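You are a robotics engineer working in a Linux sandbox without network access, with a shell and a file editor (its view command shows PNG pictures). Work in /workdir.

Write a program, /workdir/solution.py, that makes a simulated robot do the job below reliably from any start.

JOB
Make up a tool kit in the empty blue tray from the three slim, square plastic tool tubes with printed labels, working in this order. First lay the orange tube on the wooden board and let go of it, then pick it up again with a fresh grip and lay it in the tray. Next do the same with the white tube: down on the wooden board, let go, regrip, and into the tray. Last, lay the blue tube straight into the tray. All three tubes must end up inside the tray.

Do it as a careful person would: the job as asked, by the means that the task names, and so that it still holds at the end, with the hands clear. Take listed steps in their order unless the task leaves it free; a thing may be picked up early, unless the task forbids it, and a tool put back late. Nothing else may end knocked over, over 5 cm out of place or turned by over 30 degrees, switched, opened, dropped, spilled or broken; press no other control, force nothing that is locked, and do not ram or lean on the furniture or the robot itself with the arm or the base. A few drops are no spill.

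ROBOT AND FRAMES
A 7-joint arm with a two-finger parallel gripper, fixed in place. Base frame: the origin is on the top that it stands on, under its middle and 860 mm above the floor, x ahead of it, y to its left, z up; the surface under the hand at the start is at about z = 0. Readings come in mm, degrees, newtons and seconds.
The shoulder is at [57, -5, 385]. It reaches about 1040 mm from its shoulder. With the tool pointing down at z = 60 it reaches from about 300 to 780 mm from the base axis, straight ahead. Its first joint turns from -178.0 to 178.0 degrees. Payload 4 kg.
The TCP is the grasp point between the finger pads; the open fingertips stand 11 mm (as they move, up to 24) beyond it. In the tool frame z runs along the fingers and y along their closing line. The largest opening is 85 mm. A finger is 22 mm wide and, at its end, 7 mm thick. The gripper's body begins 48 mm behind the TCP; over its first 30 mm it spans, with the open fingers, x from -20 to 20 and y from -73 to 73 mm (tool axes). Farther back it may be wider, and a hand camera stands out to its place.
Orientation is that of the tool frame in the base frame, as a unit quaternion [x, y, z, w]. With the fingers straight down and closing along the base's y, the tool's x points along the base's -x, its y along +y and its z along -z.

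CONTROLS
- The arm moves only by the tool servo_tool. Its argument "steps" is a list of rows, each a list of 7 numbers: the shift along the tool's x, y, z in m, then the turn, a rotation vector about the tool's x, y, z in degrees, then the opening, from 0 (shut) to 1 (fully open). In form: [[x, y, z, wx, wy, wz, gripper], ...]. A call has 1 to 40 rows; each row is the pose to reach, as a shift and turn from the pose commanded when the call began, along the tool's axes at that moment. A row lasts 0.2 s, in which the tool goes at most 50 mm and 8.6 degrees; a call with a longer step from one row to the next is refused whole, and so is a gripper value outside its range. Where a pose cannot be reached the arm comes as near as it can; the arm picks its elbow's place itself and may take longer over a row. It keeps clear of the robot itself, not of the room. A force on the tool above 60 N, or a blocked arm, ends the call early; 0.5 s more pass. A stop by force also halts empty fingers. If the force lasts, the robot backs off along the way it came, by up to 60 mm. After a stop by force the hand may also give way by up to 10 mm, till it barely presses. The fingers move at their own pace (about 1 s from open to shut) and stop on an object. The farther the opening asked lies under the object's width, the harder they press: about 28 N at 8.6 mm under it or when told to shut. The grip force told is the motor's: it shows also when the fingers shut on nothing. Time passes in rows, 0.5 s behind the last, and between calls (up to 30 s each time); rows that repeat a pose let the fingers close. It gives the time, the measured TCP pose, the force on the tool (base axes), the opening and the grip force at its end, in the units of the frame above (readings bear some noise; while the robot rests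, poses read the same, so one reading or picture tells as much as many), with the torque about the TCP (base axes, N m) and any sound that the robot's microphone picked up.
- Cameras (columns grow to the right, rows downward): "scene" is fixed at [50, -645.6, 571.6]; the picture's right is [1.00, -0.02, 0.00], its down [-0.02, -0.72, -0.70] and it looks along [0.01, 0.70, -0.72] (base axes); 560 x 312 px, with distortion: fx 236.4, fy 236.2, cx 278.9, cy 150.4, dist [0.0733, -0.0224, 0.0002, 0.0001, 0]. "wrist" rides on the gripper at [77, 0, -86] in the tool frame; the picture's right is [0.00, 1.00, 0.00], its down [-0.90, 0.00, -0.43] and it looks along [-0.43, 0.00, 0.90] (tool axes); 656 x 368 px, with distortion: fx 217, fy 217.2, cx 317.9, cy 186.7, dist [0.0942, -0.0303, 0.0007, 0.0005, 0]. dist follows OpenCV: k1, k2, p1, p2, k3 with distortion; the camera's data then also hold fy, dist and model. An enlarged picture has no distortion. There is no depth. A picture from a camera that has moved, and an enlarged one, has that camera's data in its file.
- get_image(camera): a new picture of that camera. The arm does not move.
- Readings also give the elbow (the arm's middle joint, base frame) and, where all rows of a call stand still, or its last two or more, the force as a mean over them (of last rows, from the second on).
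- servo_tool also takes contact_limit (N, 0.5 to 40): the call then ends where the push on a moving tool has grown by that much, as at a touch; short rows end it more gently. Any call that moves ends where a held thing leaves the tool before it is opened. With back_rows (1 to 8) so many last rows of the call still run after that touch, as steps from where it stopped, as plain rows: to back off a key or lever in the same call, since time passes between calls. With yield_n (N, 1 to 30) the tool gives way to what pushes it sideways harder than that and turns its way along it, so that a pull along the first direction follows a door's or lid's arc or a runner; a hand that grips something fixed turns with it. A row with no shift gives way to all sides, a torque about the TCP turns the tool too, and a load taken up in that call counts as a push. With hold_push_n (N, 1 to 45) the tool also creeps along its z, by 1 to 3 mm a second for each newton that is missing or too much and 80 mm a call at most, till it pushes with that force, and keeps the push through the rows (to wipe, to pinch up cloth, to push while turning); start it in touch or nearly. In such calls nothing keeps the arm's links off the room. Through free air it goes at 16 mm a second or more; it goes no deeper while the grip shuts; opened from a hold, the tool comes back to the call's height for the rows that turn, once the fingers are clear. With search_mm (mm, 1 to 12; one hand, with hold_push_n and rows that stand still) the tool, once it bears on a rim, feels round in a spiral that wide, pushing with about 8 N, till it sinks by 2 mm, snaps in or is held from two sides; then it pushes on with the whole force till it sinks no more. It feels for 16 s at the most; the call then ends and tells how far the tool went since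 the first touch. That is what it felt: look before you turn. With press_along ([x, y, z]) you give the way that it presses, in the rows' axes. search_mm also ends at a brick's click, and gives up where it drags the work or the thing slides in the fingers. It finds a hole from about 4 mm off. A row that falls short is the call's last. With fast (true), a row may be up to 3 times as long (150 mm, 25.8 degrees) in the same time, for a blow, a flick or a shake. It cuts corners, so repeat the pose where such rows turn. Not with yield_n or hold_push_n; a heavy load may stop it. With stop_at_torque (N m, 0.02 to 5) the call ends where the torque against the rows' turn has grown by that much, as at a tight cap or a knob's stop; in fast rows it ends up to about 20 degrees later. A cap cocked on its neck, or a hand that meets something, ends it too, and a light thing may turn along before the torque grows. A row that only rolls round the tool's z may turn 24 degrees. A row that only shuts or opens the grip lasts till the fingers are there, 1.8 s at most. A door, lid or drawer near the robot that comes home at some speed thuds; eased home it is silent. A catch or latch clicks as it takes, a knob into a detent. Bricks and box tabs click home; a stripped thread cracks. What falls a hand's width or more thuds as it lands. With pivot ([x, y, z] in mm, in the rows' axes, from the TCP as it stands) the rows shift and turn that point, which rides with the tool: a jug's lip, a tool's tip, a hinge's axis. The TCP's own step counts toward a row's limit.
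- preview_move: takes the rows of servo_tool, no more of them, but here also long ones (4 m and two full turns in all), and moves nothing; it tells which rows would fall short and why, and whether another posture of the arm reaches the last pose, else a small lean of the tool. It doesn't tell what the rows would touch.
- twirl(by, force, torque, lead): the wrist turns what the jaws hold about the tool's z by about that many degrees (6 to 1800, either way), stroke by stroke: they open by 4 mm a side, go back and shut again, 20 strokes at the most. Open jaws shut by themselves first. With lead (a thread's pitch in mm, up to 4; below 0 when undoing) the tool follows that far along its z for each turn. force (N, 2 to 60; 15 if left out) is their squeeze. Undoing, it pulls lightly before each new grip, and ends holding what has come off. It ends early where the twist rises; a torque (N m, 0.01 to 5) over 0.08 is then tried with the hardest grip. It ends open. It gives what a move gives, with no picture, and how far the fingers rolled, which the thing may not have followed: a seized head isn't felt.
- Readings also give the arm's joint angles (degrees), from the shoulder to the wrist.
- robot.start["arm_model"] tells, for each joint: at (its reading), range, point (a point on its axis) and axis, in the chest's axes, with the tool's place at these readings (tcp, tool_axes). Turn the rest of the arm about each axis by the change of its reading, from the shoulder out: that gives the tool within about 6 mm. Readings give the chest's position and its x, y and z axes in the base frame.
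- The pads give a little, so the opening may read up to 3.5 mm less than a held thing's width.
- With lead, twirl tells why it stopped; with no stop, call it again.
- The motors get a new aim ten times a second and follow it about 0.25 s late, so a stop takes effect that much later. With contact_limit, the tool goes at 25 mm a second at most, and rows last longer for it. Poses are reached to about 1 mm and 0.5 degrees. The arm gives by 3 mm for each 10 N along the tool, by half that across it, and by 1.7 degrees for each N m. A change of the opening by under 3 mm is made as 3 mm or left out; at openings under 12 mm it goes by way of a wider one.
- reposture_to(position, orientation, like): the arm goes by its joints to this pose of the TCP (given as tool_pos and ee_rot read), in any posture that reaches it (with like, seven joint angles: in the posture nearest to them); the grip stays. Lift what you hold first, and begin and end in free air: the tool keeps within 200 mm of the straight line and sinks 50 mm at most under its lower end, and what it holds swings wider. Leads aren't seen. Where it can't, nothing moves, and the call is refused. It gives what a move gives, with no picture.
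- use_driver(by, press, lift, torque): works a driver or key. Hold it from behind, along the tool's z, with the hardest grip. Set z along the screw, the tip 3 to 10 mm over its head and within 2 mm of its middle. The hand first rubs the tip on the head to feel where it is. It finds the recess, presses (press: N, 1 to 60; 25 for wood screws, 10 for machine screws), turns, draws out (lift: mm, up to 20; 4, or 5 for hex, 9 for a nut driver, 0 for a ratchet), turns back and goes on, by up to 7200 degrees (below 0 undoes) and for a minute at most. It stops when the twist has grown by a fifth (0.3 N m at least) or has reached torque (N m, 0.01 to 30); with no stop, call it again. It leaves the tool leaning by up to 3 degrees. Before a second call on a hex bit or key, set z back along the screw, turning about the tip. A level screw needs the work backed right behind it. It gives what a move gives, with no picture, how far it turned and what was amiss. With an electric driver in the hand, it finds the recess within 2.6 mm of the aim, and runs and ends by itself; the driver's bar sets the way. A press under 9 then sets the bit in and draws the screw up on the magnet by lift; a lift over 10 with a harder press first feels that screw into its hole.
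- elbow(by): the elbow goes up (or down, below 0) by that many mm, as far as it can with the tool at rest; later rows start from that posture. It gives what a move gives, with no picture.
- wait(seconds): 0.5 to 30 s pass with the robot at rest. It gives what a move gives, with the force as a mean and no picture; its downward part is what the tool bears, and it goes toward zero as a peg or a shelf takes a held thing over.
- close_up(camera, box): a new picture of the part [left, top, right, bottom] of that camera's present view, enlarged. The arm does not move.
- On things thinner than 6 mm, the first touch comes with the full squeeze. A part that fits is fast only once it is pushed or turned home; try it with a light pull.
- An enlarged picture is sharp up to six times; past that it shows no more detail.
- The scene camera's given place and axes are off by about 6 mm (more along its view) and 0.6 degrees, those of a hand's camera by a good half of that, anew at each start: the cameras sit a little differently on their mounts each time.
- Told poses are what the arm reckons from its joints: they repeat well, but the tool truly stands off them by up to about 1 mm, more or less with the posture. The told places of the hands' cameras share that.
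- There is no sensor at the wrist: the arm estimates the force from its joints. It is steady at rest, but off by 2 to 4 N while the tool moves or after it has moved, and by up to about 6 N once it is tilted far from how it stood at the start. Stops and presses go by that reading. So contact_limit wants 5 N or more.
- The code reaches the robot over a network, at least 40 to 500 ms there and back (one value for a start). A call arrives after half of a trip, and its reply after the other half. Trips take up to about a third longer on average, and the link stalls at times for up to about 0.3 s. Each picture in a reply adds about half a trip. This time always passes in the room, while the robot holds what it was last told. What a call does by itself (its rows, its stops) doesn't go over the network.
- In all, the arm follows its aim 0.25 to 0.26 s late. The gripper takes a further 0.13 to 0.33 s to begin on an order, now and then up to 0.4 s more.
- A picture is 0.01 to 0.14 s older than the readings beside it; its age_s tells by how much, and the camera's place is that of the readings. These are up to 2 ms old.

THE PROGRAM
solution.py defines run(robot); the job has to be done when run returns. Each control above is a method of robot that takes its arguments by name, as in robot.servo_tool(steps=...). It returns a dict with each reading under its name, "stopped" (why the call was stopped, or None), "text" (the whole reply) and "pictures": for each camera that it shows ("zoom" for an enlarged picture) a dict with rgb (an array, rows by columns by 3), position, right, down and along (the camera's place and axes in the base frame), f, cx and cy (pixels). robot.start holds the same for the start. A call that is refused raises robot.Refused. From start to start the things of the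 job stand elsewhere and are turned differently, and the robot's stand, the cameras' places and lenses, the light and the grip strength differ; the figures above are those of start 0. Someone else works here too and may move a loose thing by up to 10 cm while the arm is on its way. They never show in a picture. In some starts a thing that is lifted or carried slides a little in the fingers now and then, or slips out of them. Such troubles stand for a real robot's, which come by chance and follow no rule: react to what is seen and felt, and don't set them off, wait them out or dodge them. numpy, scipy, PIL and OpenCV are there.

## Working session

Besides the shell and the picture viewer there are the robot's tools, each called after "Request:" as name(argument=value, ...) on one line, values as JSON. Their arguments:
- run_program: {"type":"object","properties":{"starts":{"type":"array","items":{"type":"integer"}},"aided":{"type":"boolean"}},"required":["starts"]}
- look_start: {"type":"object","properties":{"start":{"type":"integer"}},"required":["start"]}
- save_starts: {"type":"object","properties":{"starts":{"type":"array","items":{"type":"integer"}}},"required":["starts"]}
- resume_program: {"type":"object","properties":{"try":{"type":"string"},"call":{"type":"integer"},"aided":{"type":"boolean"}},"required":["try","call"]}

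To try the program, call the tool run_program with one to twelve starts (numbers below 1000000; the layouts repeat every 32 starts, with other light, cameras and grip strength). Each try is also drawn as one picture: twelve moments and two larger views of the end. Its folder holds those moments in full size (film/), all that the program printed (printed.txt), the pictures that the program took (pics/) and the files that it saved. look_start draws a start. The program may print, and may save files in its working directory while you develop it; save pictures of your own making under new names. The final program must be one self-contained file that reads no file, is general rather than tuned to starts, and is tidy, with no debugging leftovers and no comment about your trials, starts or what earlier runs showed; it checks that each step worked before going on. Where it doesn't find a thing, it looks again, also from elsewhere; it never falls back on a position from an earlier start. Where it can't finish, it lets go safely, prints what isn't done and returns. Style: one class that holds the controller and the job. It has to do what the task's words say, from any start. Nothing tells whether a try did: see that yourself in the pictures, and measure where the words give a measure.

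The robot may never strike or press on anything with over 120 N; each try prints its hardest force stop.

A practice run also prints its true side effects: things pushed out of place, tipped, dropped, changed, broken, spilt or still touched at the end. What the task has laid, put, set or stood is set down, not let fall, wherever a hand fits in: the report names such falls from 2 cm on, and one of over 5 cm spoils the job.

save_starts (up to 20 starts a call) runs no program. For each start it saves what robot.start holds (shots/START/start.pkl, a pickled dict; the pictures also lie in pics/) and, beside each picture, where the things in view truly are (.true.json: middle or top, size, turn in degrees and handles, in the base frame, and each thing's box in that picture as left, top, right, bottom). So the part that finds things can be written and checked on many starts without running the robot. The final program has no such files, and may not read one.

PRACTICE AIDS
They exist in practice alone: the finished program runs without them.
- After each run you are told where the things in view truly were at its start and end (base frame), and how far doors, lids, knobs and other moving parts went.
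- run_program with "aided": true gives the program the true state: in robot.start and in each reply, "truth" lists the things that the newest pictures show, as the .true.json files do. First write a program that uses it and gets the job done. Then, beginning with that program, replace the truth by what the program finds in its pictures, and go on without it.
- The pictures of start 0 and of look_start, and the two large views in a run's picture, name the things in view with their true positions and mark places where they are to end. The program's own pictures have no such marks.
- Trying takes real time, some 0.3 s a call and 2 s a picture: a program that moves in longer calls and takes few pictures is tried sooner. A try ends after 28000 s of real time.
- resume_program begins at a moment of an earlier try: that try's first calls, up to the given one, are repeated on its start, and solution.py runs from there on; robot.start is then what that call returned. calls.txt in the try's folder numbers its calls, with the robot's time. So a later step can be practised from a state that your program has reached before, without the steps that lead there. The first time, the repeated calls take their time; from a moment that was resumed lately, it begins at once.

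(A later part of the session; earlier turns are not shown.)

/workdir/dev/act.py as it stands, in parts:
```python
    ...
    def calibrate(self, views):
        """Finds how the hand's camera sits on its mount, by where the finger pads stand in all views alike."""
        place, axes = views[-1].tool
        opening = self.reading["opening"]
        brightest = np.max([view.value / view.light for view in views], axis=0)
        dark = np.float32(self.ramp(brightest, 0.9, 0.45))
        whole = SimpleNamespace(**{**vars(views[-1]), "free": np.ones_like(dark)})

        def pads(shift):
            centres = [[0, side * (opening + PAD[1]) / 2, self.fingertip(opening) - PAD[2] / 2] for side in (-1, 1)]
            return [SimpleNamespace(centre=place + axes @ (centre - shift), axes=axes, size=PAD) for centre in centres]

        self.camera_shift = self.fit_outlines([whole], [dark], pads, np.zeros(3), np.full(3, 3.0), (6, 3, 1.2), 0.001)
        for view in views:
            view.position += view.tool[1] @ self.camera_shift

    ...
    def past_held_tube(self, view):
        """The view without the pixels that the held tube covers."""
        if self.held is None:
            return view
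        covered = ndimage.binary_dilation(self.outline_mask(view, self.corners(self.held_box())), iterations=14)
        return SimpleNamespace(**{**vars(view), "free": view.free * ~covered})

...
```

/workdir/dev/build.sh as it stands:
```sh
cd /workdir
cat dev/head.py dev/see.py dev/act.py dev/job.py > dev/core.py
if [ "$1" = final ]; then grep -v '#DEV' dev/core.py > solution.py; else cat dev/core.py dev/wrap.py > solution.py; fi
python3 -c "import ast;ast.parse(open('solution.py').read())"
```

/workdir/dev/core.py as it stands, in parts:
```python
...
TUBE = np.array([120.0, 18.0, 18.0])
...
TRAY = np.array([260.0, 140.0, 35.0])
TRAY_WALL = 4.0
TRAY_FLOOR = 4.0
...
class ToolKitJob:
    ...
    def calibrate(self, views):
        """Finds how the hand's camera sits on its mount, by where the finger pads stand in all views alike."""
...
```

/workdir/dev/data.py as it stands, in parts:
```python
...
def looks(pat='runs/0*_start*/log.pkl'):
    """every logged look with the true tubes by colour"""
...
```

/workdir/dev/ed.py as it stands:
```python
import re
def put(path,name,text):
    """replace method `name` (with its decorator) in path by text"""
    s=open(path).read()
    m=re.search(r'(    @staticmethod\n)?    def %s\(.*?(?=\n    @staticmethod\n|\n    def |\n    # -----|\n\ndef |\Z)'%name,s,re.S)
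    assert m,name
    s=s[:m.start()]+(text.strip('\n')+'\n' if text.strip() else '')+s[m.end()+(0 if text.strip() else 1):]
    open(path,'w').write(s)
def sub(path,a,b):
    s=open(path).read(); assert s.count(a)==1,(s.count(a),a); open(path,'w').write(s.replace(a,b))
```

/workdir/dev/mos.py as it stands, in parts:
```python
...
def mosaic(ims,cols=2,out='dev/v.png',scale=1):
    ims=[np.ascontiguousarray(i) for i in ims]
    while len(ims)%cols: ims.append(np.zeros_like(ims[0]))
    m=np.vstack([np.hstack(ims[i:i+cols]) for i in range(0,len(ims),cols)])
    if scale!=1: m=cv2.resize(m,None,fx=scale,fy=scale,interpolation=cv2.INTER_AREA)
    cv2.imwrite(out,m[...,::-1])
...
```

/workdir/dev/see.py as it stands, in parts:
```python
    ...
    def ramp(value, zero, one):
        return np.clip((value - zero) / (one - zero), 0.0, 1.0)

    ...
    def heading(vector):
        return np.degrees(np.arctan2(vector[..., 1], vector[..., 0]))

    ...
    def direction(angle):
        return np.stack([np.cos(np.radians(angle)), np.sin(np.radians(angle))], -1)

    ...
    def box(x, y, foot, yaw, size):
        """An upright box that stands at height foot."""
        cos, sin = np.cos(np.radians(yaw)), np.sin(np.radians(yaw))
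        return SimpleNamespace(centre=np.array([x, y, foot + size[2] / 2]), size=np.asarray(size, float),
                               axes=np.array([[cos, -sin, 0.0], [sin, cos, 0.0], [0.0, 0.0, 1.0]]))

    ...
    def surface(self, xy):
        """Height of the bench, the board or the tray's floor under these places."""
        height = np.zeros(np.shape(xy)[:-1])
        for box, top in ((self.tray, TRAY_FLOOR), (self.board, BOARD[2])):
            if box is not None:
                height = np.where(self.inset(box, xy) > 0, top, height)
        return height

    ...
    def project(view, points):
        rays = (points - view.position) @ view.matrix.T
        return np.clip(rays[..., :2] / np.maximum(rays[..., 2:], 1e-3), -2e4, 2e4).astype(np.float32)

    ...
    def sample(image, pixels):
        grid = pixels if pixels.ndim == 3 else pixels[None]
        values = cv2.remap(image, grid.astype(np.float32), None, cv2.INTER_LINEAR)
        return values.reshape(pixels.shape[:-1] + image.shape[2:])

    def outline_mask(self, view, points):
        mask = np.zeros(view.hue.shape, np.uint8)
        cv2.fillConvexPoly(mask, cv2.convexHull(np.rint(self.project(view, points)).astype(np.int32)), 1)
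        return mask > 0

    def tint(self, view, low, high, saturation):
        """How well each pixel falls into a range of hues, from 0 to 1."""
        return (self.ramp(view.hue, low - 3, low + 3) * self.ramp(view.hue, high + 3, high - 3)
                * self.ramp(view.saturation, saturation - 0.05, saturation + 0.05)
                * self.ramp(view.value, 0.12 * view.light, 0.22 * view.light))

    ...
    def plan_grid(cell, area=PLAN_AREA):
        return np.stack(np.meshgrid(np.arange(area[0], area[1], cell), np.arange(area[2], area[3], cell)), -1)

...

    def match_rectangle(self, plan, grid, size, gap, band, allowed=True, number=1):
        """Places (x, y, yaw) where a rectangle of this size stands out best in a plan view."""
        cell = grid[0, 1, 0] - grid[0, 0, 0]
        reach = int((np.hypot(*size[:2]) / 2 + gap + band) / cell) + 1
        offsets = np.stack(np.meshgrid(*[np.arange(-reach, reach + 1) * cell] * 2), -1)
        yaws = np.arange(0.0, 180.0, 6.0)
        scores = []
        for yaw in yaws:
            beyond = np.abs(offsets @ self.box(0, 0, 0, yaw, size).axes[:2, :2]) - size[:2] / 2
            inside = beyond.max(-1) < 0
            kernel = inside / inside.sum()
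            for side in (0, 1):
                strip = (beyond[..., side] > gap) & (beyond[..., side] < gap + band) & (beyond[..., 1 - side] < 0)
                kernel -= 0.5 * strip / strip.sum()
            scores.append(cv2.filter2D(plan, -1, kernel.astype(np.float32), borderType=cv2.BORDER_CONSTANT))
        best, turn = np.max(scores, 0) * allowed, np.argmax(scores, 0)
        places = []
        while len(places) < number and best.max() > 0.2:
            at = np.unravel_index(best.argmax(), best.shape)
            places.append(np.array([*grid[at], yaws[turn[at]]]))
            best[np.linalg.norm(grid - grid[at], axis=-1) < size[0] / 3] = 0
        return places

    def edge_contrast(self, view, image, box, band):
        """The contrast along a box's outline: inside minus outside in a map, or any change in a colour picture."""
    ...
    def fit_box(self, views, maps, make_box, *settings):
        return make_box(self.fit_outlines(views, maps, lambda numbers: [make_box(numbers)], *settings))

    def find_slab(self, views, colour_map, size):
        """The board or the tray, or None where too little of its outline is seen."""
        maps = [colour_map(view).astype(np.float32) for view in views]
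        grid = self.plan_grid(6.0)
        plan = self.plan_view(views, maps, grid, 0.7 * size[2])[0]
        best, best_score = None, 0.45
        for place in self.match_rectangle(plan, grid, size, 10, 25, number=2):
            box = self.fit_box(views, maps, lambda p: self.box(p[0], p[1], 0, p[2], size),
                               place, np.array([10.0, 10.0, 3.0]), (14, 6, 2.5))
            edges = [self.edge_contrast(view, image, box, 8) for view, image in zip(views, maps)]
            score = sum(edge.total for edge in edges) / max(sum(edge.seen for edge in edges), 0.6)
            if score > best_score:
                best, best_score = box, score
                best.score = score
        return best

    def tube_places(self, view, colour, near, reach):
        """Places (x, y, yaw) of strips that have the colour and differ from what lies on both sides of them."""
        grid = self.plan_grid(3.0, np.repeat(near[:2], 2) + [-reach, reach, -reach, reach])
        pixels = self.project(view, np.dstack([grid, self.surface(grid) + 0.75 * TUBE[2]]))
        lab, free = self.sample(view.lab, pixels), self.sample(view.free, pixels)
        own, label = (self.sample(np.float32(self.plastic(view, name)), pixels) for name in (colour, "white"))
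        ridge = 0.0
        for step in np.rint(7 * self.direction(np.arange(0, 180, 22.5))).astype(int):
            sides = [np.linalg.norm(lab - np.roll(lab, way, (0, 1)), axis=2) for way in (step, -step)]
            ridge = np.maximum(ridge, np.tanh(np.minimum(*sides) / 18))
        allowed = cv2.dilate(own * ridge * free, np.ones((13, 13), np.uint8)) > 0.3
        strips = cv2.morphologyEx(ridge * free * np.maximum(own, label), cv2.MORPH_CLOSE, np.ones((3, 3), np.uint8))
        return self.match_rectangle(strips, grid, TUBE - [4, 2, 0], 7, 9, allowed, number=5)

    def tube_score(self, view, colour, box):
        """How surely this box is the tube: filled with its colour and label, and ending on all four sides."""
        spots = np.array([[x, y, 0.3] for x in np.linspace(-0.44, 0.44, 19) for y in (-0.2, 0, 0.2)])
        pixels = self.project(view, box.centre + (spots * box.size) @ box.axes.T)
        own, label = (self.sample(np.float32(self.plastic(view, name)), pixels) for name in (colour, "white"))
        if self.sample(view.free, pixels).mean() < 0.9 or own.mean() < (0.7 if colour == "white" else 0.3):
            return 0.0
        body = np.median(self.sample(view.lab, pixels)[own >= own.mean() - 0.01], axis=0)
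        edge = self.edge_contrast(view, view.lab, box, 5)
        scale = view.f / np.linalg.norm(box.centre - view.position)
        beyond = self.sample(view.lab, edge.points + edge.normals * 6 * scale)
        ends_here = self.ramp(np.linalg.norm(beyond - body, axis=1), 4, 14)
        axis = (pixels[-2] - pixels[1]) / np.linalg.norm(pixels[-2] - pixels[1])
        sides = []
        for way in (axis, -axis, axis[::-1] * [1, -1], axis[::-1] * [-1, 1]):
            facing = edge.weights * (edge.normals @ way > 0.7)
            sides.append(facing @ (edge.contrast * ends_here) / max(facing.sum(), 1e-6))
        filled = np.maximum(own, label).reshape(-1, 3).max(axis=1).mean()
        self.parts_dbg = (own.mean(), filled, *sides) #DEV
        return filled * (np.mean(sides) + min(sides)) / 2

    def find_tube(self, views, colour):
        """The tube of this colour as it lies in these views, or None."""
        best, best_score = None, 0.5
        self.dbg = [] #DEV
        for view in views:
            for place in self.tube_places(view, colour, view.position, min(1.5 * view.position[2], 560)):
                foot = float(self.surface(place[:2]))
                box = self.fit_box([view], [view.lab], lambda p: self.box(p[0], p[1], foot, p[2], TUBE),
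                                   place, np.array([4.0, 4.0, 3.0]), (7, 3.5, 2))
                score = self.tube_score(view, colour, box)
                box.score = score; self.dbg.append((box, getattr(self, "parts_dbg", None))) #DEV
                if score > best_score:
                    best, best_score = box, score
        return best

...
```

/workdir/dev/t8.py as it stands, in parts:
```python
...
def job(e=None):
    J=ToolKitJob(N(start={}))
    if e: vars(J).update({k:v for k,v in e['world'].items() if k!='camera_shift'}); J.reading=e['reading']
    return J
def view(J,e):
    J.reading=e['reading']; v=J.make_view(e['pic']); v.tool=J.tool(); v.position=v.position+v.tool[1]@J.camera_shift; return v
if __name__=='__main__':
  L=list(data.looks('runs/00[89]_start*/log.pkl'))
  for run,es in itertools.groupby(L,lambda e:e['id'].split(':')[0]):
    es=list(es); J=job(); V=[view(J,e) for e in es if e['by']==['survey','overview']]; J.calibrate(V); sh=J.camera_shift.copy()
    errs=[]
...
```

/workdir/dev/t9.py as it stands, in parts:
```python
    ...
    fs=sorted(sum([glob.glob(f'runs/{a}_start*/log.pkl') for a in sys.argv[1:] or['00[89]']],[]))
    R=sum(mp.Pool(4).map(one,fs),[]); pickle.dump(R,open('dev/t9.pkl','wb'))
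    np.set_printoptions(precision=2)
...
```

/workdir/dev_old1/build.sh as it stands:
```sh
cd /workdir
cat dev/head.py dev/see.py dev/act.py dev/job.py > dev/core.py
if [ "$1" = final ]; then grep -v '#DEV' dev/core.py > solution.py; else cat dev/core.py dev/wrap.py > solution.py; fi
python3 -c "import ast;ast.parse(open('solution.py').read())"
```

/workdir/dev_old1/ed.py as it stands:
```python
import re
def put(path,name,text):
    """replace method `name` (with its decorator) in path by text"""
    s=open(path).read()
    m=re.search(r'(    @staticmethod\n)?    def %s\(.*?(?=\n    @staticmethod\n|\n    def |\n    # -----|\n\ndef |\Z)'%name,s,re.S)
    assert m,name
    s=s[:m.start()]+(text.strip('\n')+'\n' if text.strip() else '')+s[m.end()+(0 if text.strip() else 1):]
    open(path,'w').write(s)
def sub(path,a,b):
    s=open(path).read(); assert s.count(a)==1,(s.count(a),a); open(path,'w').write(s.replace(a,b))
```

View /workdir/dev/v.png

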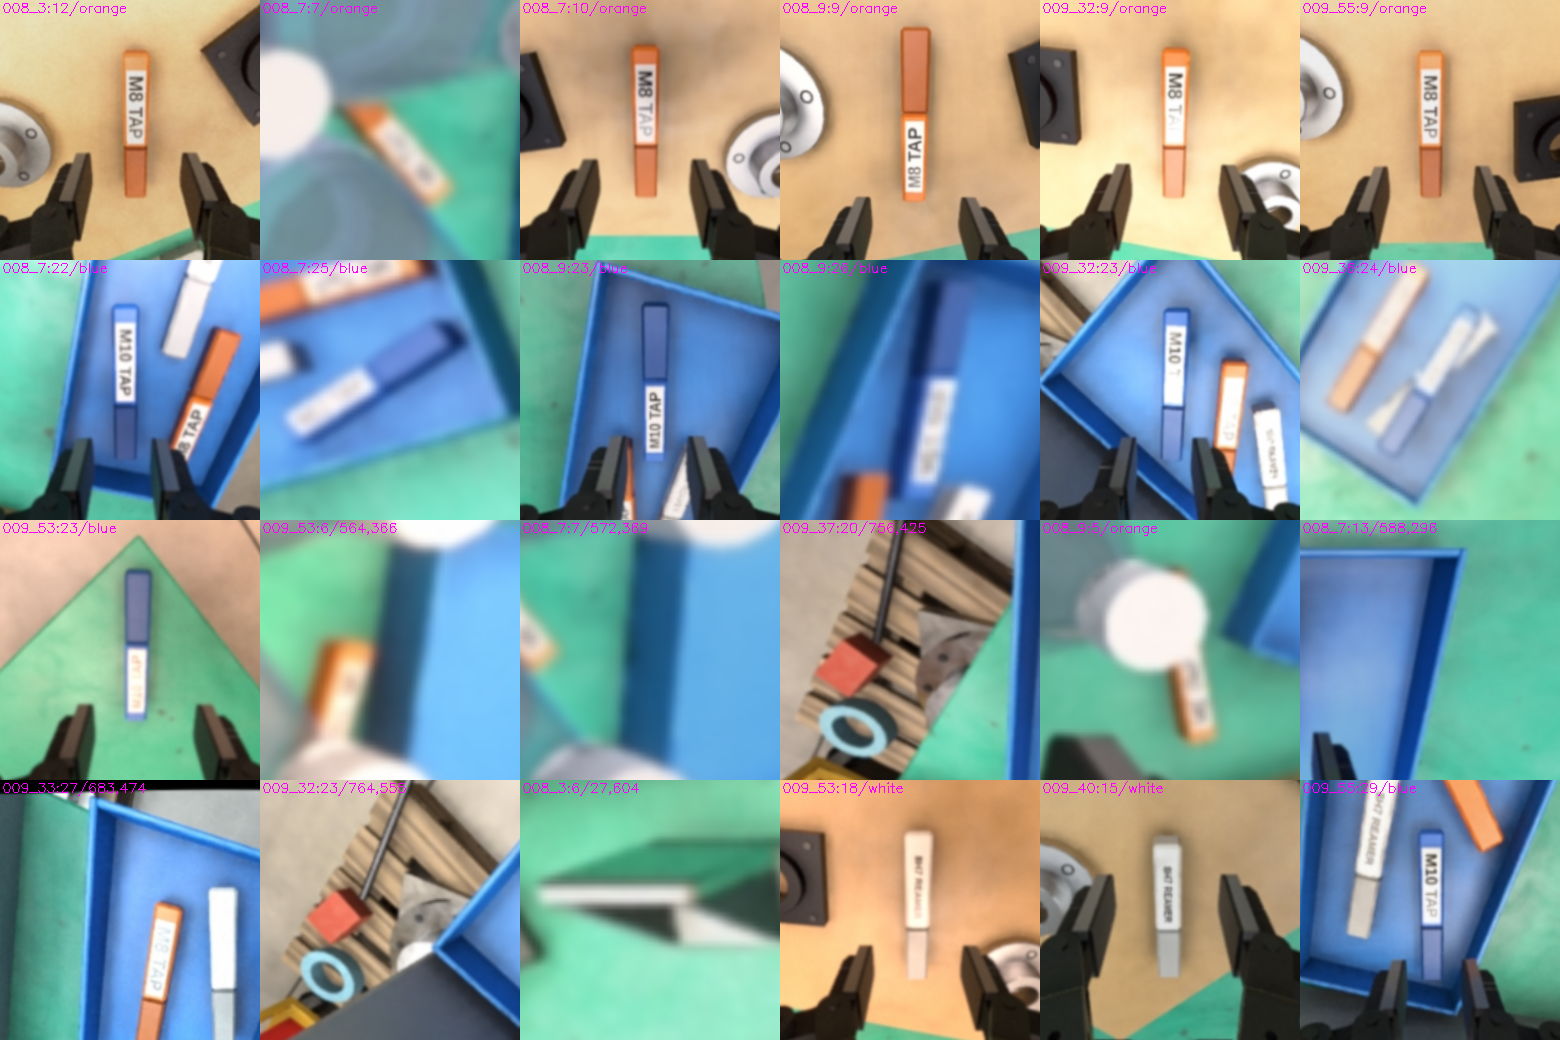

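```bash
cd /workdir && cat > dev/t10.py <<'E'
import sys; sys.path.insert(0,'dev')
from t8 import *
import glob
R={c:[] for c in('orange','white','blue')}
for f in sorted(glob.glob('runs/00[89]_start*/log.pkl')):
    es=list(data.looks(f)); J=job(); V=[view(J,e) for e in es if e['by']==['survey','overview']]; J.calibrate(V)
    for e in es:
        if e['world']['held'] is not None: continue
        v=view(J,e)
        for c,t in e['tubes'].items():
            p=np.array(t['centre']); b=J.box(*p[:2],p[2]-9,t['yaw'],TUBE)
            if np.linalg.norm((p-v.position)[:2])>0.6*v.position[2]+20: continue
            b=J.fit_box([v],[v.lab],lambda q:J.box(q[0],q[1],p[2]-9,q[2],TUBE),np.array([*p[:2],t['yaw']]),np.array([2,2,1.]),(3.5,2),0.01)
            if J.edge_contrast(v,v.lab,b,4).total<0.6: continue
            px=J.project(v,b.centre+np.array([[x,0,6] for x in(-50,-42,-34,-26)])@b.axes.T); px2=J.project(v,b.centre+np.array([[x,0,6] for x in(50,42,34,26)])@b.axes.T)
            if min(J.sample(v.free,px).min(),J.sample(v.free,px2).min())<1: continue
            a=[np.median(J.sample(v.rgb,q),0) for q in(px,px2)]; body=min(a,key=lambda r:r.min()) 
            hsv=cv2.cvtColor(body[None,None],cv2.COLOR_RGB2HSV)[0,0]; lab=cv2.cvtColor(body[None,None],cv2.COLOR_RGB2Lab)[0,0]/v.light
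            R[c].append((*hsv[:2],hsv[2]/v.light,*lab,int(e['id'].split(':')[0][4:])))
import matplotlib; matplotlib.use('Agg'); import matplotlib.pyplot as plt
fig,ax=plt.subplots(1,3,figsize=(15,5))
for c,r in R.items():
    r=np.array(r); k={'white':'grey'}.get(c,c); ax[0].scatter(r[:,0],r[:,1],c=k,s=8); ax[1].scatter(r[:,4],r[:,5],c=k,s=8); ax[2].scatter(r[:,2],r[:,1],c=k,s=8)
for a,t in zip(ax,('hue/sat','a/b','value/sat')): a.set_title(t); a.grid()
plt.tight_layout(); plt.savefig('dev/v.png',dpi=80)
E
python3 dev/t10.py
```

```text
Traceback (most recent call last):
  File "/workdir/dev/t10.py", line 20, in <module>
    import matplotlib; matplotlib.use('Agg'); import matplotlib.pyplot as plt
    ^^^^^^^^^^^^^^^^^
ModuleNotFoundError: No module named 'matplotlib'
```

View /workdir/dev/v.png

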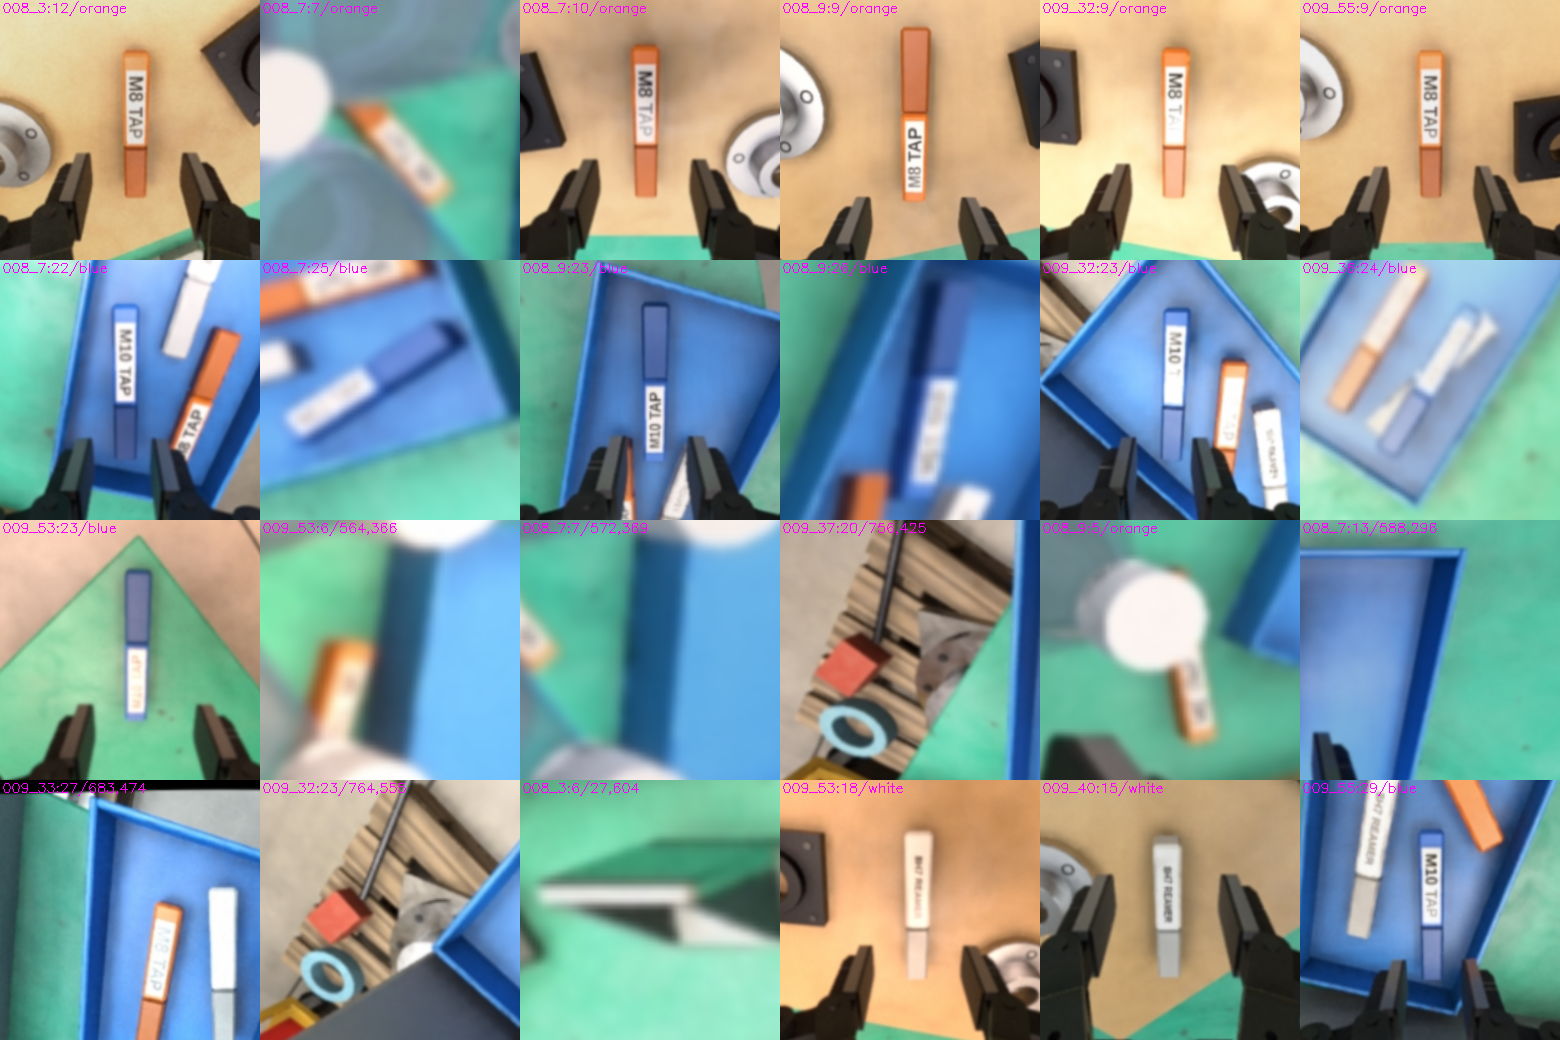

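```bash
cd /workdir && sed -i '/^import matplotlib/,$d' dev/t10.py && cat >> dev/t10.py <<'E'
np.set_printoptions(precision=2)
for c,r in R.items():
    r=np.array(r); print(c,len(r))
    for i,n in enumerate('hue sat val L a b'.split()): print('  ',n,np.percentile(r[:,i],[0,2,10,50,90,98,100]))
r=np.array(R['white']); print([(int(s),r[r[:,6]==s][:,[1,4,5]].mean(0)) for s in np.unique(r[:,6])])
print(r[np.argsort(r[:,5])[:4]]); r=np.array(R['orange']); print(r[np.argsort(r[:,1])[:4]]); r=np.array(R['blue']); print(r[np.argsort(-r[:,5])[:4]])
E
python3 dev/t10.py
```

```text
orange 158
   hue [16.95 17.66 18.67 20.45 24.4  27.93 29.8 ]
   sat [0.2  0.34 0.41 0.56 0.66 0.73 0.74]
   val [0.68 0.74 0.89 1.07 1.19 1.25 1.34]
   L [ 49.46  53.07  65.18  82.47  92.32  96.03 110.91]
   a [ 5.94 12.44 20.56 31.56 39.64 44.95 50.13]
   b [19.3  25.03 31.07 41.31 51.67 58.4  78.  ]
white 125
   hue [  4.13  13.88  22.63  43.49 212.44 262.93 358.01]
   sat [0.   0.   0.01 0.05 0.11 0.23 0.25]
   val [0.68 0.72 0.77 1.03 1.17 1.23 1.29]
   L [ 69.44  72.76  78.07  99.68 117.25 122.15 131.18]
   a [-4.74 -4.07 -2.83  0.24  2.77  7.58  8.92]
   b [-4.73 -3.92 -2.41  3.32  8.72 16.53 18.14]
blue 86
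   hue [218.05 218.71 219.8  221.98 225.28 229.83 232.27]
   sat [0.25 0.28 0.32 0.43 0.54 0.59 0.6 ]
   val [0.68 0.71 0.79 0.91 0.98 1.03 1.05]
   L [47.09 50.8  58.41 67.3  75.44 82.34 85.55]
   a [ 2.45  3.88  5.08  7.77 11.25 13.16 13.44]
   b [-55.67 -54.57 -50.16 -39.07 -31.94 -24.23 -21.44]
[(3, array([ 0.06, -0.53,  6.64])), (7, array([0.04, 1.76, 1.22])), (9, array([0.06, 2.22, 4.38])), (32, array([0.04, 0.05, 3.74])), (33, array([ 0.05, -3.16, -2.14])), (34, array([ 0.03, -0.35, -3.07])), (36, array([0.12, 1.21, 8.89])), (37, array([0.08, 2.94, 5.5 ])), (38, array([ 0.03, -2.82,  2.6 ])), (40, array([ 0.01, -0.91,  1.63])), (42, array([0.01, 0.26, 0.04])), (44, array([ 0.06, -1.27,  5.86])), (48, array([0.09, 1.61, 7.14])), (53, array([ 0.18,  4.21, 14.58])), (55, array([0.07, 1.39, 6.24]))]
[[216.93   0.04   1.25 122.99  -0.31  -4.73  34.  ]
 [212.55   0.04   1.17 118.04  -0.78  -4.13  34.  ]
 [215.77   0.04   1.12 111.87  -0.11  -4.1   34.  ]
 [192.89   0.07   1.04 103.48  -4.14  -3.73  33.  ]]
[[ 29.8    0.2    1.18 110.91   5.94  19.3   48.  ]
 [ 24.24   0.29   1.1   96.14  12.26  22.62   7.  ]
 [ 23.49   0.33   1.06  90.33  14.33  24.26   7.  ]
 [ 20.8    0.34   1.1   92.87  17.83  24.79  33.  ]]
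[[232.27   0.26   0.68  57.5    6.74 -21.44  53.  ]
 [232.13   0.25   0.73  60.74   6.69 -21.75  53.  ]
 [228.05   0.29   0.77  63.15   6.5  -25.29  53.  ]
 [228.85   0.29   0.75  61.71   7.   -25.31  53.  ]]
```

```bash
cd /workdir && python3 - <<'E'
import sys; sys.path.insert(0,'dev')
from ed import *
P='dev/see.py'
put(P,'plastic','''
    def plastic(self, lab, colour):
        """How well these Lab colours suit a tube; a label counts as white."""
        light, red, yellow = np.moveaxis(lab, -1, 0)
        if colour == "orange":
            return self.ramp(red, 9, 15) * self.ramp(yellow, 12, 20)
        if colour == "blue":
            return self.ramp(red, -8, -2) * self.ramp(yellow, -11, -17)
        return self.ramp(light, 45, 60) * self.ramp(abs(red - 1), 15, 9) * self.ramp(abs(yellow - 6), 20, 14)
''')
put(P,'tube_places','''
    def tube_places(self, view, colour):
        """Places (x, y, yaw) of strips as long as a tube that differ from what lies on both sides of them."""
        reach = min(1.5 * view.position[2], 560)
        grid = self.plan_grid(3.0, np.repeat(view.position[:2], 2) + [-reach, reach, -reach, reach])
        pixels = self.project(view, np.dstack([grid, self.surface(grid) + 0.75 * TUBE[2]]))
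        lab = cv2.blur(self.sample(view.lab, pixels), (2, 2))
        own = self.plastic(lab, colour) * self.sample(view.free, pixels)
        either = np.maximum(own, self.plastic(lab, "white") * self.sample(view.free, pixels))
        either = cv2.morphologyEx(either, cv2.MORPH_CLOSE, np.ones((3, 3), np.uint8))

        def at(image, distance, yaw):
            return np.roll(image, -np.rint(self.direction(yaw)[::-1] * distance / 3).astype(int), (0, 1))

        yaws = np.arange(0.0, 180.0, 6.0)
        scores = []
        for yaw in yaws:
            sides = [np.square(lab - at(lab, way, yaw + 90)) @ np.ones(3, np.float32) for way in (-19, 19)]
            ridge = either * np.tanh(np.sqrt(np.minimum(*sides)) / 22)
            strip = np.array([at(ridge, along, yaw) for along in np.linspace(-50, 50, 9)])
            beyond = np.maximum(at(ridge, -72, yaw), at(ridge, 72, yaw))
            coloured = np.maximum(at(own, -35, yaw), at(own, 35, yaw))
            scores.append(coloured * (strip.mean(0) + 0.5 * strip.min(0) - 0.5 * beyond))
        return self.best_places(scores, yaws, grid, 4, 22)
''')
sub(P,'''        best, turn = np.max(scores, 0) * allowed, np.argmax(scores, 0)
        places = []
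        while len(places) < number and best.max() > 0.2:
            at = np.unravel_index(best.argmax(), best.shape)
            places.append(np.array([*grid[at], yaws[turn[at]]]))
            best[np.linalg.norm(grid - grid[at], axis=-1) < size[0] / 3] = 0
        return places
''','''        return self.best_places(scores, yaws, grid, 2, size[0] / 3)

    @staticmethod
    def best_places(scores, yaws, grid, number, apart):
        best, turn = np.max(scores, 0), np.argmax(scores, 0)
        places = []
        while len(places) < number and best.max() > 0.2:
            at = np.unravel_index(best.argmax(), best.shape)
            places.append(np.array([*grid[at], yaws[turn[at]]]))
            best[np.linalg.norm(grid - grid[at], axis=-1) < apart] = 0
        return places
''')
sub(P,"gap, band, allowed=True, number=1):","gap, band):")
sub(P,"10, 25, number=2)","10, 25)")
put(P,'tube_score','''
    def tube_score(self, view, colour, box):
        """How surely this box is the tube: filled with its colour and label, edged all round, and on the bench."""
        spots = np.array([[x, y, 0.3] for x in np.linspace(-0.44, 0.44, 19) for y in (-0.22, 0, 0.22)])
        pixels = self.project(view, box.centre + (spots * box.size) @ box.axes.T)
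        inside = self.sample(view.lab, pixels)
        own, label = self.plastic(inside, colour), self.plastic(inside, "white")
        if self.sample(view.free, pixels).mean() < 0.9 or own.mean() < (0.7 if colour == "white" else 0.28):
            return 0.0
        filled = np.maximum(own, label).reshape(-1, 3).max(axis=1).mean()
        edge = self.edge_contrast(view, view.lab, box, 5)
        scale = view.f / np.linalg.norm(box.centre - view.position)
        beyond = self.sample(view.lab, edge.points + edge.normals * 6 * scale)
        body = np.median(inside[own >= own.mean() - 0.01], axis=0)
        ends_here = self.ramp(np.linalg.norm(beyond - body, axis=1), 4, 14)
        axis = (pixels[-2] - pixels[1]) / np.linalg.norm(pixels[-2] - pixels[1])
        sides = []
        for way in (axis, -axis, axis[::-1] * [1, -1], axis[::-1] * [-1, 1]):
            facing = edge.weights * (edge.normals @ way > 0.7)
            sides.append(facing @ (edge.contrast * ends_here) / max(facing.sum(), 1e-6))
        on_bench = 1.0 if self.surface(self.corners(box)).any() else self.ramp(np.mean(beyond[:, 1] < -12), 0.1, 0.3)
        wall = 0.0
        if colour == "blue":
            wall = self.sample(self.wall_mask(view), pixels).mean() * self.ramp(label.mean(), 0.25, 0.1)
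        self.parts_dbg = (own.mean(), filled, *sides, on_bench, wall) #DEV
        return filled * on_bench * (1 - 0.6 * wall) * (np.mean(sides) + min(sides)) / 2

    def wall_mask(self, view):
        """The pixels in which the tray's walls stand."""
        inner = self.box(*self.tray.centre[:2], TRAY_FLOOR, self.heading(self.tray.axes[:, 0]),
                         TRAY - [2 * TRAY_WALL, 2 * TRAY_WALL, TRAY_FLOOR])
        corners = self.corners(inner)
        floor = self.outline_mask(view, corners[::2]) & self.outline_mask(view, corners[1::2])
        return np.float32(self.outline_mask(view, self.corners(self.tray)) & ~floor)
''')
sub(P,"self.tube_places(view, colour, view.position, min(1.5 * view.position[2], 560))","self.tube_places(view, colour)")
sub('dev/t9.py','mp.Pool(4)','mp.Pool(2)')
E
sh dev/build.sh; time OMP_NUM_THREADS=1 python3 dev/t9.py
```

```text
time 0.19425871590657076
near orange 72 true [0.55 0.58 0.66 0.89] false [0.3  0.42 0.52]
near white 62 true [0.   0.6  0.7  0.83] false [0.27 0.36 0.44]
near blue 31 true [-1.   -1.   -1.    0.93] false [0.4  0.57 0.65]
far orange 125 true [-1.   -1.    0.4   0.79] false [0.33 0.45 0.64]
far white 81 true [-1.    0.56  0.62  0.7 ] false [0.27 0.34 0.56]
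far blue 97 true [-1.   -1.   -1.    0.85] false [0.37 0.56 0.67]
T 008_7:7 orange -1.00  [478. 404.   9.]
T 008_7:22 blue -1.00  [626. 325.  13.]
T 008_7:23 blue -1.00  [626. 325.  13.]
T 008_9:23 blue -1.00  [638. 388.  13.]
T 008_9:24 blue -1.00  [638. 388.  13.]
T 008_9:26 blue -1.00  [638. 388.  13.]
T 008_9:27 blue -1.00  [638. 388.  13.]
T 008_9:28 blue -1.00  [638. 388.  13.]
T 008_9:29 blue -1.00  [638. 388.  13.]
T 008_9:30 blue -1.00  [638. 388.  13.]
T 009_32:23 blue -1.00  [653. 477.  13.]
T 009_32:24 blue -1.00  [653. 477.  13.]
T 009_33:5 orange -1.00  [441. 325.   9.]
T 009_33:6 orange -1.00  [441. 325.   9.]
F 008_9:26 blue 0.67 [0.9  0.98 0.75 0.59 0.85 0.92 1.   0.  ] [599. 279.  13.] [638. 388.  13.] -1.00
F 008_9:27 blue 0.65 [0.41 1.   0.85 0.64 0.61 0.71 1.   0.  ] [608. 279.  13.] [638. 388.  13.] -1.00
F 009_34:20 blue 0.65 [0.47 1.   0.87 0.65 0.82 0.58 1.   0.  ] [542. 374.  13.] [ 582. -296.    9.] -1.00
F 008_9:25 blue 0.65 [0.6  1.   0.66 0.6  0.8  0.72 1.   0.  ] [627. 332.  13.] [638. 388.  13.] -1.00
F 009_38:0 orange 0.64 [0.46 1.   0.58 0.69 0.79 0.74 1.   0.  ] [466. 358.   9.] [463. 368.   9.] -1.00
F 009_34:23 blue 0.60 [0.7  1.   0.89 0.85 0.52 0.5  1.   0.  ] [552. 410.  13.] [596. 368.  13.] -1.00
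F 009_33:30 blue 0.60 [0.54 1.   0.54 0.92 0.59 0.59 1.   0.  ] [614. 419.  13.] [568. 388.  13.] -1.00
F 009_53:23 blue 0.57 [0.53 0.95 0.81 0.45 0.89 0.83 1.   0.  ] [ 678. -303.    9.] [ 670. -296.    9.] 0.93
F 008_9:28 blue 0.57 [1.   1.   0.55 0.5  0.95 0.55 1.   0.  ] [593. 284.  13.] [638. 388.  13.] -1.00
F 009_53:6 white 0.56 [0.8  0.9  0.85 0.68 0.58 0.59 1.   0.  ] [530. 312.   9.] [ 327. -276.    9.] -1.00
F 008_9:23 blue 0.56 [0.58 1.   0.91 0.54 0.65 0.48 1.   0.  ] [618. 327.  13.] [638. 388.  13.] -1.00
F 009_37:6 orange 0.56 [0.54 0.89 0.54 0.72 0.81 0.8  1.   0.  ] [445. 241.   9.] [430. 239.   9.] 0.77
F 009_44:25 blue 0.55 [0.62 1.   0.95 0.76 0.62 0.42 1.   0.  ] [605. 338.  13.] [ 528. -173.    9.] -1.00
F 009_53:0 blue 0.54 [0.43 0.93 0.51 0.57 0.77 0.77 1.   0.  ] [ 677. -304.    9.] [ 670. -296.    9.] 0.81
real	1m59.838s
user	3m30.806s
sys	0m5.607s
```

```bash
cd /workdir && cat > dev/t11.py <<'E'
import sys; sys.path.insert(0,'dev')
from t8 import *
import glob,mos
ims=[]
for f in sorted(glob.glob('runs/00[89]_start*/log.pkl')):
    es=list(data.looks(f)); J=job(); V=[view(J,e) for e in es if e['by']==['survey','overview']]; J.calibrate(V); sh=J.camera_shift
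    for e in es:
        t=e['tubes'].get('blue')
        if e['by'][1]=='lies_on' and t and t['centre'][2]==13:
            J=job(e); J.camera_shift=sh; v=view(J,e); p=np.array(t['centre'])
            b=J.fit_box([v],[v.lab],lambda q:J.box(q[0],q[1],4,q[2],TUBE),np.array([*p[:2]+3,t['yaw']]),np.array([4,4,3.]),(7,3.5,2))
            s=J.tube_score(v,'blue',b)
            g=lambda xs,y,z:np.median(J.sample(v.lab,J.project(v,b.centre+np.array([[x,y,z] for x in xs])@b.axes.T)),0)
            xs=min(((-50,-42,-34,-26),(50,42,34,26)),key=lambda xs:g(xs,0,8)[2])
            print(e['id'],'%.2f'%s,np.round(J.parts_dbg,2)*10,'body',g(xs,0,8),'sides',g(xs,19,4),g(xs,-19,4))
            px=J.project(v,p[None]*1.)[0].astype(int); c=lambda im:im[max(px[1]-110,0):max(px[1]-110,0)+200,px[0]-60:px[0]+60]
            L,a,bb=np.moveaxis(c(v.lab),-1,0); gr=lambda x:np.dstack([np.clip(x,0,255)]*3)
            ims.append(np.hstack([c(v.rgb)*255,gr((L-40)*4),gr((bb+70)*4),gr((c(v.hue)-205)*10)]).astype(np.uint8))
mos.mosaic(ims,3)
E
python3 dev/t11.py
```

```text
008_7:22 0.30 [ 4.7 10.   1.2  6.5  5.1  6.7 10.   0. ] body [ 40.8   9.4 -33.7] sides [ 48.    5.7 -39.1] [ 52.4   5.6 -38.8]
008_9:23 0.48 [ 6.  10.   9.   8.4  3.3  4.9 10.   0. ] body [ 68.8  10.9 -48.3] sides [ 70.8   5.4 -43.7] [ 77.9   5.3 -56.6]
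009_32:23 0.32 [ 5.4 10.   6.1  7.3  1.6  3.7 10.   0. ] body [ 64.4   6.2 -36.1] sides [ 24.9   1.6 -17.5] [ 56.5   1.9 -36.6]
009_33:30 0.59 [ 4.7 10.   8.2  5.   7.5  6.2 10.   0. ] body [ 60.1  11.3 -50.4] sides [ 52.7   6.6 -45.8] [ 76.4   3.5 -56.2]
009_34:23 0.52 [ 5.4 10.   5.4  7.8  4.6  5.6 10.   0. ] body [ 65.6  12.9 -54.6] sides [ 66.8   6.5 -51. ] [74.1 26.4 20.2]
009_37:23 0.66 [ 4.8 10.   7.2  7.7  6.3  6.6 10.   0. ] body [ 60.8  10.  -44.3] sides [ 71.9   3.4 -50.1] [ 83.    0.5 -50.6]
009_38:27 0.25 [ 5.3 10.   5.   2.6  1.8  3.3 10.   0. ] body [ 59.4   5.7 -37.6] sides [ 53.3   1.7 -33.2] [48.8 21.  14.5]
009_40:22 0.44 [ 7.1 10.   7.3  3.2  4.9  6.9 10.   0. ] body [ 71.4   9.5 -48.1] sides [ 69.3   5.3 -48.5] [ 77.2   3.9 -48.5]
009_42:23 0.24 [ 5.3 10.   4.2  1.5  4.1  3.3 10.   0. ] body [ 63.4  13.6 -54.3] sides [ 64.2   7.4 -53.4] [ 76.3   8.1 -61.3]
009_44:28 0.44 [ 4.7 10.   6.   7.3  3.   6.7 10.   0. ] body [ 51.5   6.9 -34.2] sides [ 57.7   2.  -32.5] [ 62.6   1.8 -43. ]
009_48:31 0.53 [ 4.7 10.   4.3  7.6  5.9  7.1 10.   0. ] body [ 47.4  10.2 -40.7] sides [ 35.2   2.9 -22.9] [ 38.8   2.9 -30.2]
009_53:25 0.34 [ 4.5  9.9  3.7  2.9  5.8  3.6 10.   0. ] body [ 54.1   7.  -16.9] sides [ 70.1   3.1 -18.1] [ 62.1   2.6 -20.5]
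009_55:29 0.46 [ 4.8 10.   8.5  5.8  4.8  3.5 10.   0. ] body [ 79.8   7.4 -36.6] sides [ 58.4   3.5 -32. ] [ 73.8   1.6 -47.6]
```

View /workdir/dev/v.png

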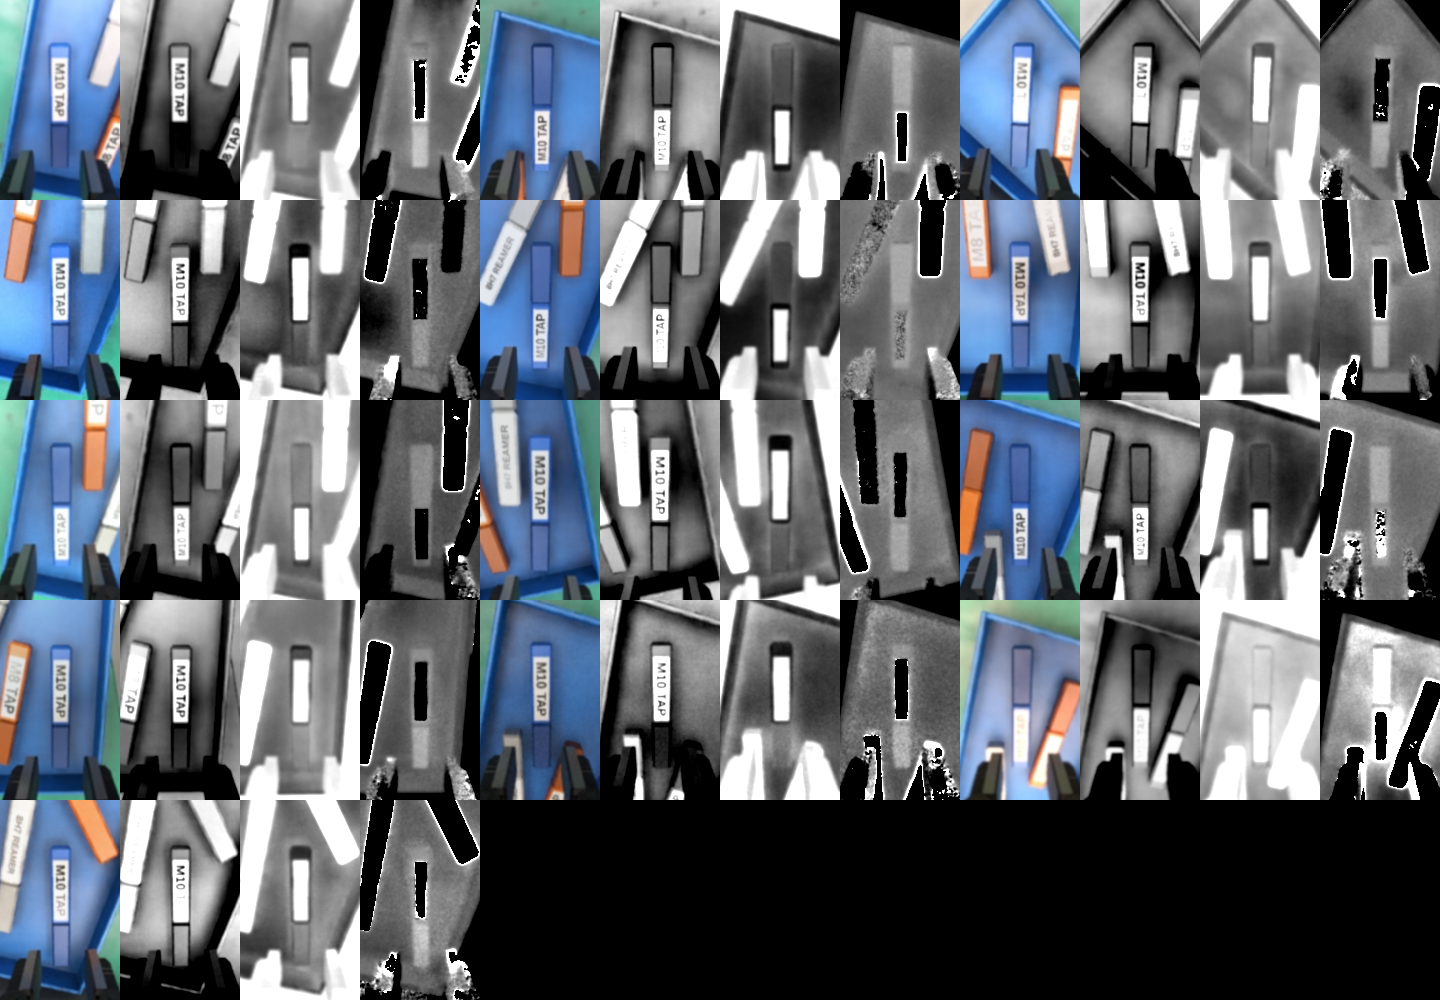

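```bash
cd /workdir && python3 - <<'E'
import sys; sys.path.insert(0,'dev')
from ed import *
P='dev/see.py'
put(P,'wall_mask','''
    def against_tray(self, view):
        """The view with the tray made green: its blue is only a little less violet than the blue tube's."""
        outline = ndimage.binary_dilation(self.outline_mask(view, self.corners(self.tray)), iterations=4)
        blue = outline * self.tint(view, 170, 250, 0.15)
        if (blue > 0.5).sum() < 500:
            return view
        hue = ndimage.median_filter(view.hue, 3)
        tray = blue * self.ramp(hue - np.percentile(hue[blue > 0.5], 60), 4.0, 1.5)
        return self.altered(view, lab=np.float32(view.lab - tray[..., None] * [0, 40, 0]))
''')
sub(P,'''        wall = 0.0
        if colour == "blue":
            wall = self.sample(self.wall_mask(view), pixels).mean() * self.ramp(label.mean(), 0.25, 0.1)
''','')
sub(P,"on_bench, wall)","on_bench)")
sub(P," * (1 - 0.6 * wall)","")
sub(P,"        for view in views:\n            for place in self.tube_places","        for view in map(self.against_tray, views):\n            for place in self.tube_places")
sub(P,'''    @staticmethod
    def project(''','''    @staticmethod
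    def altered(thing, **changes):
        return SimpleNamespace(**{**vars(thing), **changes})

    @staticmethod
    def project(''')
sub('dev/act.py','SimpleNamespace(**{**vars(views[-1]), "free": np.ones_like(dark)})','self.altered(views[-1], free=np.ones_like(dark))')
sub('dev/act.py','SimpleNamespace(**{**vars(view), "free": view.free * ~covered})','self.altered(view, free=view.free * ~covered)')
sub('dev/t11.py',"v=view(J,e); p=","v=J.against_tray(view(J,e)); p=")
sub('dev/t11.py',"gr((L-40)*4),gr((bb+70)*4),gr((c(v.hue)-205)*10)","gr((a+40)*4)")
sub('dev/t11.py',"mosaic(ims,3)","mosaic(ims,7)")
sub('dev/t11.py',",'body',g(xs,0,8),'sides',g(xs,19,4),g(xs,-19,4)","")
E
sh dev/build.sh; python3 dev/t11.py; time OMP_NUM_THREADS=1 python3 dev/t9.py
```

```text
008_7:22 0.76 [ 4.3  9.8  9.   7.1  8.8  8.7 10. ]
008_9:23 0.89 [ 5.8 10.   9.4  9.3  8.6  9.2 10. ]
009_32:23 0.83 [ 4.7 10.   8.   8.4  8.2  9.6 10. ]
009_33:30 0.87 [ 4.3  9.7  8.8  9.   9.2  9.4 10. ]
009_34:23 0.88 [ 5.6 10.   9.   8.6  9.4  9.  10. ]
009_37:23 0.82 [ 4.9  9.8  8.   8.8  9.3  8.8 10. ]
009_38:27 0.56 [ 4.2  8.9  9.6  4.5  9.1  9.1 10. ]
009_40:22 0.85 [ 4.4  9.7  9.1  8.4  9.6  9.6 10. ]
009_42:23 0.89 [ 5.3 10.   8.8  8.7  9.5  9.5 10. ]
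009_44:28 0.88 [ 4.7 10.   8.6  8.8  8.9  9.5 10. ]
009_48:31 0.86 [ 4.7 10.   8.6  8.7  8.3  9.7 10. ]
009_53:25 0.45 [ 4.4  9.9  4.   4.   5.5  6.5 10. ]
009_55:29 0.92 [ 4.8  9.9  9.2  9.4  9.3  9.3 10. ]
time 0.21082211725893077
near orange 72 true [0.55 0.58 0.66 0.89] false [0.33 0.43 0.54]
near white 62 true [0.   0.6  0.7  0.83] false [0.27 0.38 0.46]
near blue 31 true [0.44 0.65 0.79 0.93] false [0.44 0.6  0.65]
far orange 125 true [-1.   -1.    0.36  0.8 ] false [0.34 0.43 0.56]
far white 81 true [0.51 0.57 0.62 0.72] false [0.28 0.34 0.58]
far blue 97 true [-1.   -1.    0.62  0.85] false [0.59 0.66 0.88]
T 008_7:7 orange -1.00  [478. 404.   9.]
T 008_7:29 blue -1.00  [626. 325.  13.]
T 008_9:29 blue -1.00  [638. 388.  13.]
T 009_32:1 blue -1.00  [ 569. -251.    9.]
T 009_33:5 orange -1.00  [441. 325.   9.]
T 009_33:6 orange -1.00  [441. 325.   9.]
T 009_34:24 blue -1.00  [596. 368.  13.]
T 009_36:1 blue -1.00  [ 715. -210.    9.]
T 009_37:24 blue -1.00  [599. 412.  13.]
T 009_38:5 orange -1.00  [463. 368.   9.]
T 009_38:6 orange -1.00  [463. 368.   9.]
T 009_38:28 blue -1.00  [595. 355.  13.]
T 009_44:6 orange -1.00  [435. 366.   9.]
T 009_48:0 orange -1.00  [460. 436.   9.]
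F 008_9:26 blue 0.88 [0.45 0.99 0.88 0.91 0.87 0.93 1.  ] [600. 279.  13.] [638. 388.  13.] 0.80
F 009_55:30 blue 0.68 [0.53 0.95 0.84 0.79 0.64 0.89 1.  ] [559. 469.  13.] [562. 456.  13.] 0.49
F 009_37:24 blue 0.66 [0.4  0.98 0.59 0.92 0.82 0.67 1.  ] [617. 313.  13.] [599. 412.  13.] -1.00
F 009_37:17 blue 0.66 [0.67 1.   0.56 0.9  0.86 0.7  1.  ] [587. 500.  13.] [ 555. -239.    9.] 0.89
F 009_53:19 blue 0.66 [0.66 1.   0.56 0.83 0.83 0.8  1.  ] [633. 442.  13.] [ 670. -296.    9.] -1.00
F 009_53:5 blue 0.66 [0.33 1.   0.78 0.89 0.84 0.55 1.  ] [648. 177.  13.] [ 670. -296.    9.] -1.00
F 009_53:10 blue 0.65 [0.67 1.   0.54 0.89 0.86 0.77 1.  ] [635. 441.  13.] [ 670. -296.    9.] -1.00
F 009_53:3 blue 0.65 [1.   1.   0.94 0.81 0.51 0.94 1.  ] [631. 425.  13.] [ 670. -296.    9.] -1.00
F 009_37:3 blue 0.65 [1.   1.   0.54 0.96 0.99 0.57 1.  ] [582. 483.  13.] [ 555. -239.    9.] -1.00
F 008_3:4 blue 0.65 [1.   1.   0.96 0.6  0.53 0.98 1.  ] [715. -14.  13.] [ 272. -585.    9.] -1.00
F 009_42:6 blue 0.65 [1.   1.   0.51 0.93 0.99 0.74 1.  ] [ 81. 768.  13.] [604. 249.   9.] -1.00
F 008_7:5 blue 0.64 [0.87 1.   0.92 0.83 0.98 0.48 1.  ] [639. 494.  13.] [ 499. -165.    9.] -1.00
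F 008_9:29 blue 0.64 [0.47 0.84 0.95 0.84 0.8  0.7  1.  ] [640. 401.  13.] [638. 388.  13.] -1.00
F 009_37:5 blue 0.64 [0.72 1.   0.58 0.87 0.55 0.91 1.  ] [699. 259.  13.] [ 555. -239.    9.] -1.00
real	2m8.727s
user	3m46.898s
sys	0m5.496s
```

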